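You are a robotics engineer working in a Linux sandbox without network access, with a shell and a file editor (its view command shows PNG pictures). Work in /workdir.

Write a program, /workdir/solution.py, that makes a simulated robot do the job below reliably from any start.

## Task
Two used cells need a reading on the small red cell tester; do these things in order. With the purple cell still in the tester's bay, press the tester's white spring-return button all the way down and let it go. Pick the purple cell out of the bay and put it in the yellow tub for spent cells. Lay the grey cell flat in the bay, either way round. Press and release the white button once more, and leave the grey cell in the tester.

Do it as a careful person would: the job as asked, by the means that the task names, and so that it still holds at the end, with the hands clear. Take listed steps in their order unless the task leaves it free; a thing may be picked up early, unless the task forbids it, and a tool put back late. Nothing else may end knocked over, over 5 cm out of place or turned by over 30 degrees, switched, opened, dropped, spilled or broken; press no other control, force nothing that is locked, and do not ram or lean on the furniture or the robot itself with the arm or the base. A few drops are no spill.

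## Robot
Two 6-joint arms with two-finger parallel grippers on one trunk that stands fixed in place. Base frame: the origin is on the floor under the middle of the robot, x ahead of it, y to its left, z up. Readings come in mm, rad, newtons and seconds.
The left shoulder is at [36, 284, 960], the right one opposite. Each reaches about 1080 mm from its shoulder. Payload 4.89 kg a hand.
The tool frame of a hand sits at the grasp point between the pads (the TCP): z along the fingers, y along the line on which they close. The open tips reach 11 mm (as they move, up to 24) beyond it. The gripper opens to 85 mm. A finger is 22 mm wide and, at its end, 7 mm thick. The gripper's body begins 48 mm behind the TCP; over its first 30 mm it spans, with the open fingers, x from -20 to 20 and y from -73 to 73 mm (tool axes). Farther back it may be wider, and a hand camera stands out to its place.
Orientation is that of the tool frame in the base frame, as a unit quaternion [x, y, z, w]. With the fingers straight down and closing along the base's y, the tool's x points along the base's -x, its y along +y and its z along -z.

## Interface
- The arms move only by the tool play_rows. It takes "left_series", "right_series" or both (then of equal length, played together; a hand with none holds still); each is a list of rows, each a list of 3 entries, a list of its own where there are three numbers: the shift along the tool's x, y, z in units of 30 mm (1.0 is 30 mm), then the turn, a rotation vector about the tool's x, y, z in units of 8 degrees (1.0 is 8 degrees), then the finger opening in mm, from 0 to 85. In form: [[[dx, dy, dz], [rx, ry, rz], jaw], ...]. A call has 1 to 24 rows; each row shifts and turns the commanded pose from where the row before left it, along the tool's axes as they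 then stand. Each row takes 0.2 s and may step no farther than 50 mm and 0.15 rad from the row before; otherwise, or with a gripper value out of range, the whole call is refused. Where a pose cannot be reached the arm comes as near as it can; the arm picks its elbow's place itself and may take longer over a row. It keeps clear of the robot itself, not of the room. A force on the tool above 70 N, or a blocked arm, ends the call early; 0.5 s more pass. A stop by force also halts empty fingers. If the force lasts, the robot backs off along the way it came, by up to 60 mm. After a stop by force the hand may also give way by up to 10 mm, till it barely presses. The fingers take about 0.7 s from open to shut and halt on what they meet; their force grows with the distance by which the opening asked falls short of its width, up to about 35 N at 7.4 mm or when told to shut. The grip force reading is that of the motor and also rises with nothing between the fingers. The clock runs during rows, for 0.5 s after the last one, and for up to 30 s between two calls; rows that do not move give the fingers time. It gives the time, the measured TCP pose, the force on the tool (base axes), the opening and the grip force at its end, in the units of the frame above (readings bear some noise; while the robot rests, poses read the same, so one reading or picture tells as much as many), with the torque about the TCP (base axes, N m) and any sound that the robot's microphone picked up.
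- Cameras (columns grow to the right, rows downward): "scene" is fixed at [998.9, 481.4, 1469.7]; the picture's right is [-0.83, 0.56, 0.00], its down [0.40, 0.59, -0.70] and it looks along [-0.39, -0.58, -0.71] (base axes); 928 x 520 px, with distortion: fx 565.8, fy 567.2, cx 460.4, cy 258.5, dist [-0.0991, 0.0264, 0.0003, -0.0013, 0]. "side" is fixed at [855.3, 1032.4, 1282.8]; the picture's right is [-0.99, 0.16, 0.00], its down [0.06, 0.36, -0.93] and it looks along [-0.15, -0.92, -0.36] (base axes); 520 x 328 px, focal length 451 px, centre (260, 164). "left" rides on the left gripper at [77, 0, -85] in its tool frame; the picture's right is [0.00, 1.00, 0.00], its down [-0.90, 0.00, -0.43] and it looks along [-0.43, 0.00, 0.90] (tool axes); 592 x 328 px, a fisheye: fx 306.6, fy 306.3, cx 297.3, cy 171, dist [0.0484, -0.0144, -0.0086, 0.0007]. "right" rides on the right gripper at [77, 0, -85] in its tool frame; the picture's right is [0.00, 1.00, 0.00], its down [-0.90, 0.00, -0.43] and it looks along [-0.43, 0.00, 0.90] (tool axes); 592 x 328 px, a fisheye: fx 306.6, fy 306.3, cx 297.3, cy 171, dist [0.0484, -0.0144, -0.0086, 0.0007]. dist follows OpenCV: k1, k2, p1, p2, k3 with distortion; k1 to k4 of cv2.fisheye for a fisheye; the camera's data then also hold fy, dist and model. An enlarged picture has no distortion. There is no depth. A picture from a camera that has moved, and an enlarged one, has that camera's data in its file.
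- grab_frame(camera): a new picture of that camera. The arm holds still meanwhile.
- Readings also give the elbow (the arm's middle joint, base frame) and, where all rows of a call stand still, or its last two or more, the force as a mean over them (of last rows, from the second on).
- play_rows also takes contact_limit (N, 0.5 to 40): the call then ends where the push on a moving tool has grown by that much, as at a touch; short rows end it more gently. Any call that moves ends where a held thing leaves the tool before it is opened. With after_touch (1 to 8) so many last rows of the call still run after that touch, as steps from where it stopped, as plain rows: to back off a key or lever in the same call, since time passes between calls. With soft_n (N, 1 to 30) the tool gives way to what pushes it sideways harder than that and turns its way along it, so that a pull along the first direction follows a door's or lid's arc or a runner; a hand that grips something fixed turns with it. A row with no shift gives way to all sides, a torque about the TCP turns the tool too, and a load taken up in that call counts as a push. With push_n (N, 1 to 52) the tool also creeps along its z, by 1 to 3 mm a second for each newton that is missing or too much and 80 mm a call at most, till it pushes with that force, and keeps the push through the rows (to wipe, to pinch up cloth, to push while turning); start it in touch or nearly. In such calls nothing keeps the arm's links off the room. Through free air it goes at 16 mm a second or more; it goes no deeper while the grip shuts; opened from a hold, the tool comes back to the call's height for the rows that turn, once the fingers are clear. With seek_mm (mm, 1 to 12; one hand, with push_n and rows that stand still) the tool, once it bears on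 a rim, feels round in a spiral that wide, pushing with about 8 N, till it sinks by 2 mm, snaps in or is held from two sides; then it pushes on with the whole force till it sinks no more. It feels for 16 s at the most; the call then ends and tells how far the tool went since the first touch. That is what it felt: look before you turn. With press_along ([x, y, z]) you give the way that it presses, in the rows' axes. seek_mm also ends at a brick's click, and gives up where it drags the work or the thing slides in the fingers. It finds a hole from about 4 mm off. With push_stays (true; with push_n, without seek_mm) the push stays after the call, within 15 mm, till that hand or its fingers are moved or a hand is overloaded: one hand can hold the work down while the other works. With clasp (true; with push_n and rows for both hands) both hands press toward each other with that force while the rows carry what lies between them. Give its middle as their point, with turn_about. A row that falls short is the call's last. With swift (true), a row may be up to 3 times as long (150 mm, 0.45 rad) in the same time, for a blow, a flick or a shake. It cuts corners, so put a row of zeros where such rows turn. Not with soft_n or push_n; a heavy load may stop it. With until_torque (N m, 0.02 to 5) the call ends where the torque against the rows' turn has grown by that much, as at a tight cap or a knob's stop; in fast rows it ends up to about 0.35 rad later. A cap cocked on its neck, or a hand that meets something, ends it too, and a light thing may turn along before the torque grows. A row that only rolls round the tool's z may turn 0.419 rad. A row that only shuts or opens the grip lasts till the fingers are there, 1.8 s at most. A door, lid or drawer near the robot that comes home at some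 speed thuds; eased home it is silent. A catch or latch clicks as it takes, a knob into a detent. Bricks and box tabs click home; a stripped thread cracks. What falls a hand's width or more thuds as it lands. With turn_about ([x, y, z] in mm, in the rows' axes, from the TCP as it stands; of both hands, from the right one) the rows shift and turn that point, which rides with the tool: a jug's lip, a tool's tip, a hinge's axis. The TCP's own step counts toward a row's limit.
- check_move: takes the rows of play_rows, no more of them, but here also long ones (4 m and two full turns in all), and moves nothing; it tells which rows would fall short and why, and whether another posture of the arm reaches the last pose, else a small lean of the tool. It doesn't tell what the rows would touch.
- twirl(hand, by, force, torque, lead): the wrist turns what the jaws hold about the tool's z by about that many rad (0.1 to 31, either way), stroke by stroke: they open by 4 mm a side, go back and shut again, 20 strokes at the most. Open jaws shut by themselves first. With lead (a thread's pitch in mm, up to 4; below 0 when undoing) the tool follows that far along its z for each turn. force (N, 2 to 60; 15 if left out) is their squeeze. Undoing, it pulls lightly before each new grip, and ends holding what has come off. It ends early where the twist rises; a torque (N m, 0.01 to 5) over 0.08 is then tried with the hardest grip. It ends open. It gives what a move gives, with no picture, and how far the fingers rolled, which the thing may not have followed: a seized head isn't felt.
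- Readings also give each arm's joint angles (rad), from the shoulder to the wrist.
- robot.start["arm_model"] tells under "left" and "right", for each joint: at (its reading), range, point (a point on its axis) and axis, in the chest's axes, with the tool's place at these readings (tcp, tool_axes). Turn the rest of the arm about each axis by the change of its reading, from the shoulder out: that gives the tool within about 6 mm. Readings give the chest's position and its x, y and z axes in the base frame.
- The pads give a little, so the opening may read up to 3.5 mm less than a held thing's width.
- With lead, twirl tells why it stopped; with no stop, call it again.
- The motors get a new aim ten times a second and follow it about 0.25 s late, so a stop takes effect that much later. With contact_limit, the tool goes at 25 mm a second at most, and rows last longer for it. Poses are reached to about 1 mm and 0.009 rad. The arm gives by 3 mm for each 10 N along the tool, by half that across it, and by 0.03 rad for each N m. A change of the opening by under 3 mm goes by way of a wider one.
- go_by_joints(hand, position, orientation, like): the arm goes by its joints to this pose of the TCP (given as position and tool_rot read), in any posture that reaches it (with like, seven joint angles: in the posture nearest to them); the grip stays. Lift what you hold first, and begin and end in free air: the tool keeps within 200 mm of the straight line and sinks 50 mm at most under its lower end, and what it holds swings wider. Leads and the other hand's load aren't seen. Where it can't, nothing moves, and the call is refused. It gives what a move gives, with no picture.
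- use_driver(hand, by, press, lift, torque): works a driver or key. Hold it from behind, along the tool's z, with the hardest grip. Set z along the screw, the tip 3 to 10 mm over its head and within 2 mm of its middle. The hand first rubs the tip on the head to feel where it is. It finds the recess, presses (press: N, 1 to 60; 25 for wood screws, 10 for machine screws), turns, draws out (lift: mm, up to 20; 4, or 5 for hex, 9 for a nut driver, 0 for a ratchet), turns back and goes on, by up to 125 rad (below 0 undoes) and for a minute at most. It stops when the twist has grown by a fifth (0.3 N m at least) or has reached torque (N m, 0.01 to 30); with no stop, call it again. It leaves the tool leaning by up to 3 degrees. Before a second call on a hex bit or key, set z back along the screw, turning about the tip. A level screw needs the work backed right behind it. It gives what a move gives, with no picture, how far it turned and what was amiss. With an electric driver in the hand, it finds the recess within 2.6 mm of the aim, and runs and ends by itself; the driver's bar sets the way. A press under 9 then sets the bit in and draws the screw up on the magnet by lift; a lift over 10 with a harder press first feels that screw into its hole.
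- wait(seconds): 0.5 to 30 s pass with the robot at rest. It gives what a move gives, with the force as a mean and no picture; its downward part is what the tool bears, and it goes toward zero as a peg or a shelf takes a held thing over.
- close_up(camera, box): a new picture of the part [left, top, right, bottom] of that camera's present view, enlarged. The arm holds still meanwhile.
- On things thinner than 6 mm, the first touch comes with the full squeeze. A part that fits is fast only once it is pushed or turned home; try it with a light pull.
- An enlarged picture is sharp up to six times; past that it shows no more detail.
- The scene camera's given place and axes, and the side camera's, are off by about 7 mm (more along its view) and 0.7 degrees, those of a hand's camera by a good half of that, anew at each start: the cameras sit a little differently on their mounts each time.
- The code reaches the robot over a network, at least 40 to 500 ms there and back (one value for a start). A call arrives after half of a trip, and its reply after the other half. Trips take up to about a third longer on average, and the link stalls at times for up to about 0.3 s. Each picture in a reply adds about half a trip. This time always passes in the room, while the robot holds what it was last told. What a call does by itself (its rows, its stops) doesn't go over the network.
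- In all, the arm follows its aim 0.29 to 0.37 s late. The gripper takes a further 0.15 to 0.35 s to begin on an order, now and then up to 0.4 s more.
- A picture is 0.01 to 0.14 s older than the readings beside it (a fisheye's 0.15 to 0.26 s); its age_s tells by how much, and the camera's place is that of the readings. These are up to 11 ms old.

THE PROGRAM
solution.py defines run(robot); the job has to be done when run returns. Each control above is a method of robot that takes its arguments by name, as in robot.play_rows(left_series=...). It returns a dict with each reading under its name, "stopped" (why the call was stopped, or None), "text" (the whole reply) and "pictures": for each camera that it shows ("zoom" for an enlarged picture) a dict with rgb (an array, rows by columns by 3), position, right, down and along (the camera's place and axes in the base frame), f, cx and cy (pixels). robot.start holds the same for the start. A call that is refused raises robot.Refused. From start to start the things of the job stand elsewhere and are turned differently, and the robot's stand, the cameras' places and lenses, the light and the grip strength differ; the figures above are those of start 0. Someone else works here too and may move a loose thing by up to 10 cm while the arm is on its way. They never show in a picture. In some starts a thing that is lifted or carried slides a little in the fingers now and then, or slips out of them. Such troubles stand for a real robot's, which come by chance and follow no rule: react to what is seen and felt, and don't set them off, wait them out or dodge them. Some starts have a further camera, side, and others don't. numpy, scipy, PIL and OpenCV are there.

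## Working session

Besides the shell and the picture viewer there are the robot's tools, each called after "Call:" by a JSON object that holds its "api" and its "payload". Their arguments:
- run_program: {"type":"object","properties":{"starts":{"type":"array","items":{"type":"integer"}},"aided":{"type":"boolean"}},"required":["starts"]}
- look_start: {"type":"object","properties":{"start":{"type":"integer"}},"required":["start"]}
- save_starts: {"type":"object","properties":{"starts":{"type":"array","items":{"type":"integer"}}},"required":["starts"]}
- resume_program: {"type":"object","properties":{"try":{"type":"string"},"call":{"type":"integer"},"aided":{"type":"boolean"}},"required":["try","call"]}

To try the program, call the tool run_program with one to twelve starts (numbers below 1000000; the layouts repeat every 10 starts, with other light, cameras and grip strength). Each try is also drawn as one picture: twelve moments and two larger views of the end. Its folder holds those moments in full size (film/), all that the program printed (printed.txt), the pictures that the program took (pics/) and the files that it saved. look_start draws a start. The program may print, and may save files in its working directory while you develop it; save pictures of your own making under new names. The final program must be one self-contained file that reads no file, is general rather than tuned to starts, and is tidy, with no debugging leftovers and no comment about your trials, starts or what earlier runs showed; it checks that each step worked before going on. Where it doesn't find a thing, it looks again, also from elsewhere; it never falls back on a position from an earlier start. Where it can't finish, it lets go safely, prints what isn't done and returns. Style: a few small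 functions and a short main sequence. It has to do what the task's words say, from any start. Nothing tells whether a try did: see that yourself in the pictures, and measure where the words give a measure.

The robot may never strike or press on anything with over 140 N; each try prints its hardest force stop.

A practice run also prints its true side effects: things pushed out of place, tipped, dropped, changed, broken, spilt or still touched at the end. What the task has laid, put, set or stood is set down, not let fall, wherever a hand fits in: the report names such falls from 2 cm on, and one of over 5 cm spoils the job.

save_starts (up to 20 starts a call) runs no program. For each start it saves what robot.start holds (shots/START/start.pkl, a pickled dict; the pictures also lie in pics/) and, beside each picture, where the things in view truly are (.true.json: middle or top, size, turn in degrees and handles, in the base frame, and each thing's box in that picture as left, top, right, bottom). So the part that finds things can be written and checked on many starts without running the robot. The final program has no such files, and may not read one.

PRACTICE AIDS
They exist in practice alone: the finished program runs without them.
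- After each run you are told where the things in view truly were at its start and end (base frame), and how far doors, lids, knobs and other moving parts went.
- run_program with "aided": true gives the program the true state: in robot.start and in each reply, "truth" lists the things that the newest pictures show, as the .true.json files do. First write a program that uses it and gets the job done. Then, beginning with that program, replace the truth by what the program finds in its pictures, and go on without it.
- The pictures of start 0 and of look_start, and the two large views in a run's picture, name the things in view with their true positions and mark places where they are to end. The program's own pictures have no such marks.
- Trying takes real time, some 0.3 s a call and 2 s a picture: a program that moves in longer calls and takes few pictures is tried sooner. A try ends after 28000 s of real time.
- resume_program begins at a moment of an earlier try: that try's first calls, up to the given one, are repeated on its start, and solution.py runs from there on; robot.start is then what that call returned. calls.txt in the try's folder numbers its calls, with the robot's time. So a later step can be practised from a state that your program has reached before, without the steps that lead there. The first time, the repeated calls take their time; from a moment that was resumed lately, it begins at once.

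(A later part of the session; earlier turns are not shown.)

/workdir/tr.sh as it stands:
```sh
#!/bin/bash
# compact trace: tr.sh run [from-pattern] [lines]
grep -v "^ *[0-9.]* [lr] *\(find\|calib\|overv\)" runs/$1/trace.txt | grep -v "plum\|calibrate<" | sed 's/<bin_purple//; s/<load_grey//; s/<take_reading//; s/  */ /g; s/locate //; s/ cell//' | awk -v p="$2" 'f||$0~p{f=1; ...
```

Call:
{"api": "run_program", "payload": {"starts": [83,94,95,80,82,86,87,89], "aided": true}}

```text
start 83: the program ran to its end; ended at 1855 s after 631 calls; force stops 0; side effects: none; picture: runs/023_start83/film.png
truly, at the start (base frame, mm): cell tester test button middle [913.0, -17.0, 773.0], slid to -0.0 (shut 0.0, open 2.0); used purple alkaline cell middle [962.0, 0.0, 776.0], turned -90.0 degrees; spent cell tub top [805.0, 203.0, 752.0], turned -103.0 degrees; used grey alkaline cell middle [829.0, -83.0, 757.0], turned -21.0 degrees; cell tester bay top [962.0, 0.0, 762.0], turned -90.0 degrees; spent alkaline cell middle [781.0, 208.0, 759.0], turned -103.0 degrees; spent cell tub middle [805.0, 203.0, 775.0], turned -103.0 degrees; spent alkaline cell middle [796.0, 205.0, 759.0], turned -103.0 degrees
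truly, at the end (base frame, mm): cell tester test button middle [912.0, -17.0, 773.0], slid to -0.0 (shut 0.0, open 2.0); used purple alkaline cell middle [822.0, 202.0, 759.0], turned 77.0 degrees; spent cell tub top [805.0, 203.0, 752.0], turned -103.0 degrees; used grey alkaline cell middle [961.0, 0.0, 769.0], turned 0.0 degrees; cell tester bay top [961.0, 0.0, 762.0], turned -90.0 degrees; spent alkaline cell middle [781.0, 208.0, 759.0], turned -103.0 degrees; spent cell tub middle [805.0, 203.0, 775.0], turned -103.0 degrees; spent alkaline cell middle [796.0, 205.0, 759.0], turned -102.0 degrees
truly, parts that move: cell tester test button slides from 0 (shut) to 2 (open) mm: -0 at the start, -0 to 2.2 on the way, -0 at the end; speed knob turns from 0 (shut) to 270 (open) degrees: 0 at the start, 0 to 0 on the way, 0 at the end; fan rig shaft turns from 0 (shut) to 360 (open) degrees: 0 at the start, 0 to 0 on the way, 0 at the end; fan rig switch slides from 0 (shut) to 8 (open) mm: 0 at the start, 0 to 0 on the way, 0 at the end; contact leaf slides from 0 (shut) to 3 (open) mm: -0 at the start, -0 to 1.7 on the way, 0.9 at the end; dimmer knob turns from 0 (shut) to 270 (open) degrees: 0 at the start, 0 to 0 on the way, 0 at the end
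CASE purple cell 1045 -100 -10
Setback: the purple cell had to be moved before it could be gripped
Setback: the place is out of reach
Setback: the place is out of reach
Setback: the place is out of reach
Setback: the place is out of reach
Setback: the place is out of reach
Setback: the place is out of reach
Setback: the place is out of reach
Setback: the place is out of reach
Setback: the place is out of reach
Setback: the place is out of reach
Setback: the place is out of reach
Setback: the place is out of reach
Setback: the place is out of reach
Setback: the place is out of reach
Setback: the place is out of reach
Setback: the place is out of reach
Setback: the place is out of reach
Setback: the place is out of reach

start 94: the program ran to its end; ended at 732 s after 237 calls; force stops 0; side effects: none; picture: runs/023_start94/film.png
truly, at the start (base frame, mm): used purple alkaline cell middle [962.0, 0.0, 776.0], turned -90.0 degrees; spent cell tub top [904.0, 363.0, 752.0], turned 129.0 degrees; used grey alkaline cell middle [1009.0, -180.0, 757.0], turned 28.0 degrees; cell tester bay top [962.0, 0.0, 762.0], turned -90.0 degrees
truly, at the end (base frame, mm): used purple alkaline cell middle [896.0, 359.0, 767.0], turned -141.0 degrees; spent cell tub top [904.0, 363.0, 752.0], turned 129.0 degrees; used grey alkaline cell middle [961.0, 0.0, 769.0], turned 0.0 degrees; cell tester bay top [961.0, 0.0, 762.0], turned -90.0 degrees
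truly, parts that move: speed knob turns from 0 (shut) to 270 (open) degrees: 0 at the start, 0 to 0 on the way, 0 at the end; fan rig switch slides from 0 (shut) to 8 (open) mm: 0 at the start, 0 to 0 on the way, 0 at the end; fan rig shaft turns from 0 (shut) to 360 (open) degrees: 0 at the start, 0 to 0 on the way, 0 at the end; test button slides from 0 (shut) to 2 (open) mm: -0 at the start, -0 to -0 on the way, -0 at the end; dimmer knob turns from 0 (shut) to 270 (open) degrees: 0 at the start, 0 to 0 on the way, 0 at the end; trainer switch slides from 0 (shut) to 8 (open) mm: 0 at the start, 0 to 0 on the way, 0 at the end; cell tester test button slides from 0 (shut) to 2 (open) mm: -0 at the start, -0 to 2.4 on the way, -0 at the end; contact leaf slides from 0 (shut) to 3 (open) mm: -0 at the start, -0 to 2 on the way, 0.9 at the end
CASE purple cell 1035 -80 0
Setback: the purple cell is no longer where it was
Setback: setup again
CASE grey cell 1060 -230 0
Setback: the grey cell had to be moved before it could be gripped

start 95: the program ran to its end; ended at 729 s after 255 calls; force stops 0; side effects: none; picture: runs/023_start95/film.png
truly, at the start (base frame, mm): cell tester test button middle [913.0, -17.0, 773.0], slid to -0.0 (shut 0.0, open 2.0); used purple alkaline cell middle [962.0, 0.0, 776.0], turned -90.0 degrees; spent cell tub top [797.0, 115.0, 752.0], turned -113.0 degrees; used grey alkaline cell middle [996.0, -306.0, 757.0], turned -29.0 degrees; cell tester bay top [962.0, 0.0, 762.0], turned -90.0 degrees; spent alkaline cell middle [774.0, 125.0, 759.0], turned -113.0 degrees; spent cell tub middle [797.0, 115.0, 775.0], turned -113.0 degrees; spent alkaline cell middle [789.0, 118.0, 759.0], turned -113.0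 degrees
truly, at the end (base frame, mm): cell tester test button middle [910.0, -17.0, 773.0], slid to -0.0 (shut 0.0, open 2.0); used purple alkaline cell middle [804.0, 109.0, 767.0], turned -20.0 degrees; spent cell tub top [797.0, 115.0, 752.0], turned -113.0 degrees; used grey alkaline cell middle [960.0, 0.0, 769.0], turned 0.0 degrees; cell tester bay top [959.0, 0.0, 762.0], turned -90.0 degrees; spent alkaline cell middle [774.0, 125.0, 759.0], turned -113.0 degrees; spent cell tub middle [797.0, 115.0, 775.0], turned -113.0 degrees; spent alkaline cell middle [789.0, 118.0, 759.0], turned -113.0 degrees
truly, parts that move: cell tester test button slides from 0 (shut) to 2 (open) mm: -0 at the start, -0 to 2.3 on the way, -0 at the end; speed knob turns from 0 (shut) to 270 (open) degrees: 0 at the start, 0 to 0 on the way, 0 at the end; fan rig shaft turns from 0 (shut) to 360 (open) degrees: 0 at the start, 0 to 0 on the way, 0 at the end; fan rig switch slides from 0 (shut) to 8 (open) mm: 0 at the start, 0 to 0 on the way, 0 at the end; contact leaf slides from 0 (shut) to 3 (open) mm: -0 at the start, -0 to 2 on the way, 0.9 at the end; dimmer knob turns from 0 (shut) to 270 (open) degrees: 0 at the start, 0 to 0 on the way, 0 at the end; test button slides from 0 (shut) to 2 (open) mm: -0 at the start, -0 to -0 on the way, -0 at the end; top pedestal drawer slides from 0 (shut) to 455 (open) mm: 0 at the start, 0 to 0 on the way, 0 at the end
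CASE purple cell 1025 0 10
Setback: the purple cell had to be moved before it could be gripped
Setback: the purple cell had to be moved before it could be gripped
Setback: the purple cell is no longer where it was
CASE grey cell 1080 -330 -10
Setback: the grey cell had to be moved before it could be gripped

start 80: the program ran to its end; ended at 773 s after 263 calls; force stops 0; side effects: none; picture: runs/023_start80/film.png
truly, at the start (base frame, mm): cell tester test button middle [863.0, -67.0, 773.0], slid to -0.0 (shut 0.0, open 2.0); used purple alkaline cell middle [912.0, -50.0, 776.0], turned -90.0 degrees; spent cell tub top [784.0, 186.0, 752.0], turned 108.0 degrees; used grey alkaline cell middle [832.0, -333.0, 757.0], turned 126.0 degrees; cell tester bay top [912.0, -50.0, 762.0], turned -90.0 degrees; spent cell tub middle [784.0, 186.0, 775.0], turned 108.0 degrees; spent alkaline cell middle [793.0, 189.0, 759.0], turned 108.0 degrees; spent alkaline cell middle [808.0, 194.0, 759.0], turned 108.0 degrees; cell tester middle [900.0, -50.0, 763.0], turned -90.0 degrees
truly, at the end (base frame, mm): cell tester test button middle [861.0, -67.0, 773.0], slid to -0.0 (shut 0.0, open 2.0); used purple alkaline cell middle [775.0, 185.0, 767.0], turned 18.0 degrees; spent cell tub top [784.0, 187.0, 752.0], turned 108.0 degrees; used grey alkaline cell middle [910.0, -50.0, 769.0], turned 180.0 degrees; cell tester bay top [910.0, -50.0, 762.0], turned -90.0 degrees; spent cell tub middle [784.0, 187.0, 775.0], turned 108.0 degrees; spent alkaline cell middle [793.0, 189.0, 759.0], turned 108.0 degrees; spent alkaline cell middle [808.0, 194.0, 759.0], turned 108.0 degrees; contact leaf middle [884.0, -50.0, 770.0], slid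 to 0.9 (shut 0.0, open 3.0); cell tester middle [898.0, -50.0, 763.0], turned -90.0 degrees
truly, parts that move: cell tester test button slides from 0 (shut) to 2 (open) mm: -0 at the start, -0 to 2.4 on the way, -0 at the end; speed knob turns from 0 (shut) to 270 (open) degrees: 0 at the start, 0 to 0 on the way, 0 at the end; fan rig shaft turns from 0 (shut) to 360 (open) degrees: 0 at the start, 0 to 0 on the way, 0 at the end; fan rig switch slides from 0 (shut) to 8 (open) mm: 0 at the start, 0 to 0 on the way, 0 at the end; contact leaf slides from 0 (shut) to 3 (open) mm: -0 at the start, -0 to 2 on the way, 0.9 at the end; remote right key slides from 0 (shut) to 0 (open) mm: -0 at the start, -0 to -0 on the way, -0 at the end; parts scale tare button slides from 0 (shut) to 2 (open) mm: -0 at the start, -0 to -0 on the way, -0 at the end; dimmer knob turns from 0 (shut) to 270 (open) degrees: 0 at the start, 0 to 0 on the way, 0 at the end
Setback: the cell slipped out of the fingers
Setback: the cell slipped out of the fingers
Setback: the cell slipped out of the fingers
Setback: the cell slipped out of the fingers
Setback: the cell slipped out of the fingers
Setback: the cell slipped out of the fingers
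Done.

start 82: the program ran to its end; ended at 724 s after 229 calls; force stops 0; side effects: none; picture: runs/023_start82/film.png
truly, at the start (base frame, mm): cell tester test button middle [863.0, -67.0, 773.0], slid to -0.0 (shut 0.0, open 2.0); used purple alkaline cell middle [912.0, -50.0, 776.0], turned -90.0 degrees; spent cell tub top [779.0, -67.0, 752.0], turned -167.0 degrees; used grey alkaline cell middle [917.0, -236.0, 757.0], turned 111.0 degrees; cell tester bay top [912.0, -50.0, 762.0], turned -90.0 degrees; spent alkaline cell middle [774.0, -43.0, 759.0], turned -167.0 degrees; spent cell tub middle [779.0, -67.0, 775.0], turned -167.0 degrees; spent alkaline cell middle [777.0, -58.0, 759.0], turned -167.0 degrees
truly, at the end (base frame, mm): cell tester test button middle [858.0, -67.0, 773.0], slid to -0.0 (shut 0.0, open 2.0); used purple alkaline cell middle [783.0, -92.0, 759.0], turned -167.0 degrees; spent cell tub top [779.0, -68.0, 752.0], turned -167.0 degrees; used grey alkaline cell middle [907.0, -50.0, 769.0], turned 180.0 degrees; cell tester bay top [907.0, -50.0, 762.0], turned -90.0 degrees; spent alkaline cell middle [774.0, -43.0, 759.0], turned -167.0 degrees; spent cell tub middle [779.0, -68.0, 775.0], turned -167.0 degrees; spent alkaline cell middle [777.0, -59.0, 759.0], turned -168.0 degrees
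truly, parts that move: cell tester test button slides from 0 (shut) to 2 (open) mm: -0 at the start, -0 to 2.3 on the way, -0 at the end; speed knob turns from 0 (shut) to 270 (open) degrees: 0 at the start, 0 to 0 on the way, 0 at the end; fan rig shaft turns from 0 (shut) to 360 (open) degrees: 0 at the start, 0 to 0 on the way, 0 at the end; contact leaf slides from 0 (shut) to 3 (open) mm: -0 at the start, -0 to 2 on the way, 0.9 at the end; fan rig switch slides from 0 (shut) to 8 (open) mm: 0 at the start, 0 to 0 on the way, 0 at the end; parts scale tare button slides from 0 (shut) to 2 (open) mm: -0 at the start, -0 to -0 on the way, -0 at the end; dimmer knob turns from 0 (shut) to 270 (open) degrees: 0 at the start, 0 to 0 on the way, 0 at the end
Setback: the cell slipped out of the fingers
Setback: the grey cell is no longer where it was
Setback: the cell slipped out of the fingers
Setback: the cell slipped out of the fingers
Setback: the cell slipped out of the fingers
Setback: the grey cell had to be moved before it could be gripped
Done.

start 86: the program ran to its end; ended at 825 s after 258 calls; force stops 0; side effects: none; picture: runs/023_start86/film.png
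truly, at the start (base frame, mm): cell tester test button middle [863.0, 33.0, 773.0], slid to -0.0 (shut 0.0, open 2.0); used purple alkaline cell middle [912.0, 50.0, 776.0], turned -90.0 degrees; spent cell tub top [818.0, 426.0, 752.0], turned 34.0 degrees; used grey alkaline cell middle [769.0, -37.0, 757.0], turned 21.0 degrees; cell tester bay top [912.0, 50.0, 762.0], turned -90.0 degrees; spent cell tub middle [818.0, 426.0, 775.0], turned 34.0 degrees; cell tester middle [900.0, 50.0, 763.0], turned -90.0 degrees; spent alkaline cell middle [823.0, 418.0, 759.0], turned 34.0 degrees; spent alkaline cell middle [832.0, 405.0, 759.0], turned 34.0 degrees
truly, at the end (base frame, mm): cell tester test button middle [861.0, 33.0, 773.0], slid to -0.0 (shut 0.0, open 2.0); used purple alkaline cell middle [803.0, 449.0, 759.0], turned 34.0 degrees; spent cell tub top [818.0, 426.0, 752.0], turned 34.0 degrees; used grey alkaline cell middle [910.0, 50.0, 769.0], turned 180.0 degrees; cell tester bay top [910.0, 50.0, 762.0], turned -90.0 degrees; contact leaf middle [884.0, 50.0, 770.0], slid to 0.9 (shut 0.0, open 3.0); cell tester middle [898.0, 50.0, 763.0], turned -90.0 degrees; spent cell tub middle [818.0, 426.0, 775.0], turned 34.0 degrees; spent alkaline cell middle [824.0, 417.0, 759.0], turned 34.0 degrees; spent alkaline cell middle [832.0, 405.0, 759.0], turned 33.0 degrees
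truly, parts that move: cell tester test button slides from 0 (shut) to 2 (open) mm: -0 at the start, -0 to 2.3 on the way, -0 at the end; speed knob turns from 0 (shut) to 270 (open) degrees: 0 at the start, 0 to 0 on the way, 0 at the end; fan rig shaft turns from 0 (shut) to 360 (open) degrees: 0 at the start, 0 to 0 on the way, 0 at the end; fan rig switch slides from 0 (shut) to 8 (open) mm: 0 at the start, 0 to 0 on the way, 0 at the end; dimmer knob turns from 0 (shut) to 270 (open) degrees: 0 at the start, 0 to 0 on the way, 0 at the end; test button slides from 0 (shut) to 2 (open) mm: -0 at the start, -0 to -0 on the way, -0 at the end; contact leaf slides from 0 (shut) to 3 (open) mm: -0 at the start, -0 to 2 on the way, 0.9 at the end; top pedestal drawer slides from 0 (shut) to 455 (open) mm: 0 at the start, 0 to 0 on the way, 0 at the end
Setback: the cell slipped out of the fingers
Setback: the cell slipped out of the fingers
Setback: the cell slipped out of the fingers
Setback: the cell slipped out of the fingers
Setback: the cell slipped out of the fingers
Setback: the cell slipped out of the fingers
Done.

start 87: the program ran to its end; ended at 1125 s after 361 calls; force stops 0; side effects: used cell2 was dropped, not set down; picture: runs/023_start87/film.png
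truly, at the start (base frame, mm): cell tester test button middle [913.0, 33.0, 773.0], slid to -0.0 (shut 0.0, open 2.0); used purple alkaline cell middle [962.0, 50.0, 776.0], turned -90.0 degrees; spent cell tub top [918.0, 274.0, 752.0], turned -161.0 degrees; used grey alkaline cell middle [835.0, -155.0, 757.0], turned -74.0 degrees; cell tester bay top [962.0, 50.0, 762.0], turned -90.0 degrees; spent alkaline cell middle [910.0, 298.0, 759.0], turned -161.0 degrees; spent cell tub middle [918.0, 274.0, 775.0], turned -161.0 degrees; spent alkaline cell middle [915.0, 282.0, 759.0], turned -161.0 degrees
truly, at the end (base frame, mm): cell tester test button middle [913.0, 33.0, 773.0], slid to -0.0 (shut 0.0, open 2.0); used purple alkaline cell middle [921.0, 267.0, 759.0], turned 14.0 degrees; spent cell tub top [918.0, 274.0, 752.0], turned -161.0 degrees; used grey alkaline cell middle [1053.0, 22.0, 757.0], turned 121.0 degrees; cell tester bay top [962.0, 50.0, 762.0], turned -90.0 degrees; spent alkaline cell middle [910.0, 298.0, 759.0], turned -161.0 degrees; spent cell tub middle [918.0, 274.0, 775.0], turned -161.0 degrees; spent alkaline cell middle [915.0, 283.0, 759.0], turned -162.0 degrees
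truly, parts that move: cell tester test button slides from 0 (shut) to 2 (open) mm: -0 at the start, -0 to 2.3 on the way, -0 at the end; speed knob turns from 0 (shut) to 270 (open) degrees: 0 at the start, 0 to 0 on the way, 0 at the end; fan rig switch slides from 0 (shut) to 8 (open) mm: 0 at the start, 0 to 0 on the way, 0 at the end; dimmer knob turns from 0 (shut) to 270 (open) degrees: 0 at the start, 0 to 0 on the way, 0 at the end; contact leaf slides from 0 (shut) to 3 (open) mm: -0 at the start, -0 to -0 on the way, -0 at the end; fan rig shaft turns from 0 (shut) to 360 (open) degrees: 0 at the start, 0 to 0 on the way, 0 at the end; remote right key slides from 0 (shut) to 0 (open) mm: -0 at the start, -0 to -0 on the way, -0 at the end; parts scale tare button slides from 0 (shut) to 2 (open) mm: -0 at the start, -0 to -0 on the way, -0 at the end
Setback: the cell slipped out of the fingers
Setback: the cell slipped out of the fingers
Setback: the cell slipped out of the fingers
Setback: the cell slipped out of the fingers
Setback: the grey cell had to be moved before it could be gripped
Setback: the cell lies where the fingers cannot get at it
Setback: the cell lies where the fingers cannot get at it
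Setback: the cell lies where the fingers cannot get at it
Setback: the cell lies where the fingers cannot get at it
Setback: the cell lies where the fingers cannot get at it
Setback: the cell lies where the fingers cannot get at it
Setback: the cell lies where the fingers cannot get at it
Setback: the cell lies where the fingers cannot get at it
Setback: the cell lies where the fingers cannot get at it
Setback: the cell lies where the fingers cannot get at it
Setback: the cell lies where the fingers cannot get at it
Setback: the cell lies where the fingers cannot get at it
Setback: the cell lies where the fingers cannot get at it
Setback: the cell lies where the fingers cannot get at it
Setback: the cell lies where the fingers cannot get at it
Setback: the cell lies where the fingers cannot get at it
Not done: lay the grey cell in the bay; press the button with the grey cell in the bay

start 89: the program ran to its end; ended at 1102 s after 370 calls; force stops 0; side effects: none; picture: runs/023_start89/film.png
truly, at the start (base frame, mm): cell tester test button middle [863.0, -17.0, 773.0], slid to -0.0 (shut 0.0, open 2.0); used purple alkaline cell middle [912.0, 0.0, 776.0], turned -90.0 degrees; spent cell tub top [903.0, 230.0, 752.0], turned -3.0 degrees; used grey alkaline cell middle [982.0, -323.0, 757.0], turned -19.0 degrees; cell tester bay top [912.0, 0.0, 762.0], turned -90.0 degrees; spent cell tub middle [903.0, 230.0, 775.0], turned -3.0 degrees; spent alkaline cell middle [902.0, 205.0, 759.0], turned -3.0 degrees; spent alkaline cell middle [903.0, 221.0, 759.0], turned -3.0 degrees; cell tester middle [900.0, 0.0, 763.0], turned -90.0 degrees
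truly, at the end (base frame, mm): cell tester test button middle [860.0, -18.0, 773.0], slid to -0.0 (shut 0.0, open 2.0); used purple alkaline cell middle [904.0, 237.0, 759.0], turned 177.0 degrees; spent cell tub top [903.0, 230.0, 752.0], turned -3.0 degrees; used grey alkaline cell middle [910.0, 0.0, 769.0], turned 1.0 degrees; cell tester bay top [909.0, -1.0, 762.0], turned -89.0 degrees; spent cell tub middle [903.0, 230.0, 775.0], turned -3.0 degrees; spent alkaline cell middle [902.0, 204.0, 759.0], turned -3.0 degrees; spent alkaline cell middle [902.0, 218.0, 759.0], turned -3.0 degrees; contact leaf middle [884.0, -1.0, 770.0], slid to 0.9 (shut 0.0, open 3.0); cell tester middle [897.0, -1.0, 763.0], turned -89.0 degrees
truly, parts that move: cell tester test button slides from 0 (shut) to 2 (open) mm: -0 at the start, -0 to 2.2 on the way, -0 at the end; speed knob turns from 0 (shut) to 270 (open) degrees: 0 at the start, 0 to 0 on the way, 0 at the end; fan rig switch slides from 0 (shut) to 8 (open) mm: 0 at the start, 0 to 0 on the way, 0 at the end; fan rig shaft turns from 0 (shut) to 360 (open) degrees: 0 at the start, 0 to 0 on the way, 0 at the end; contact leaf slides from 0 (shut) to 3 (open) mm: -0 at the start, -0 to 2 on the way, 0.9 at the end; remote right key slides from 0 (shut) to 0 (open) mm: -0 at the start, -0 to -0 on the way, -0 at the end; parts scale tare button slides from 0 (shut) to 2 (open) mm: -0 at the start, -0 to -0 on the way, -0 at the end; dimmer knob turns from 0 (shut) to 270 (open) degrees: 0 at the start, 0 to 0 on the way, 0 at the end
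Setback: the cell slipped out of the fingers
Setback: the cell slipped out of the fingers
Setback: the purple cell had to be moved before it could be gripped
Setback: the cell slipped out of the fingers
Setback: the cell slipped out of the fingers
Setback: the cell slipped out of the fingers
Setback: the cell slipped out of the fingers
Setback: the cell slipped out of the fingers
Setback: the cell slipped out of the fingers
Setback: the cell slipped out of the fingers
Setback: the cell slipped out of the fingers
Done.
```

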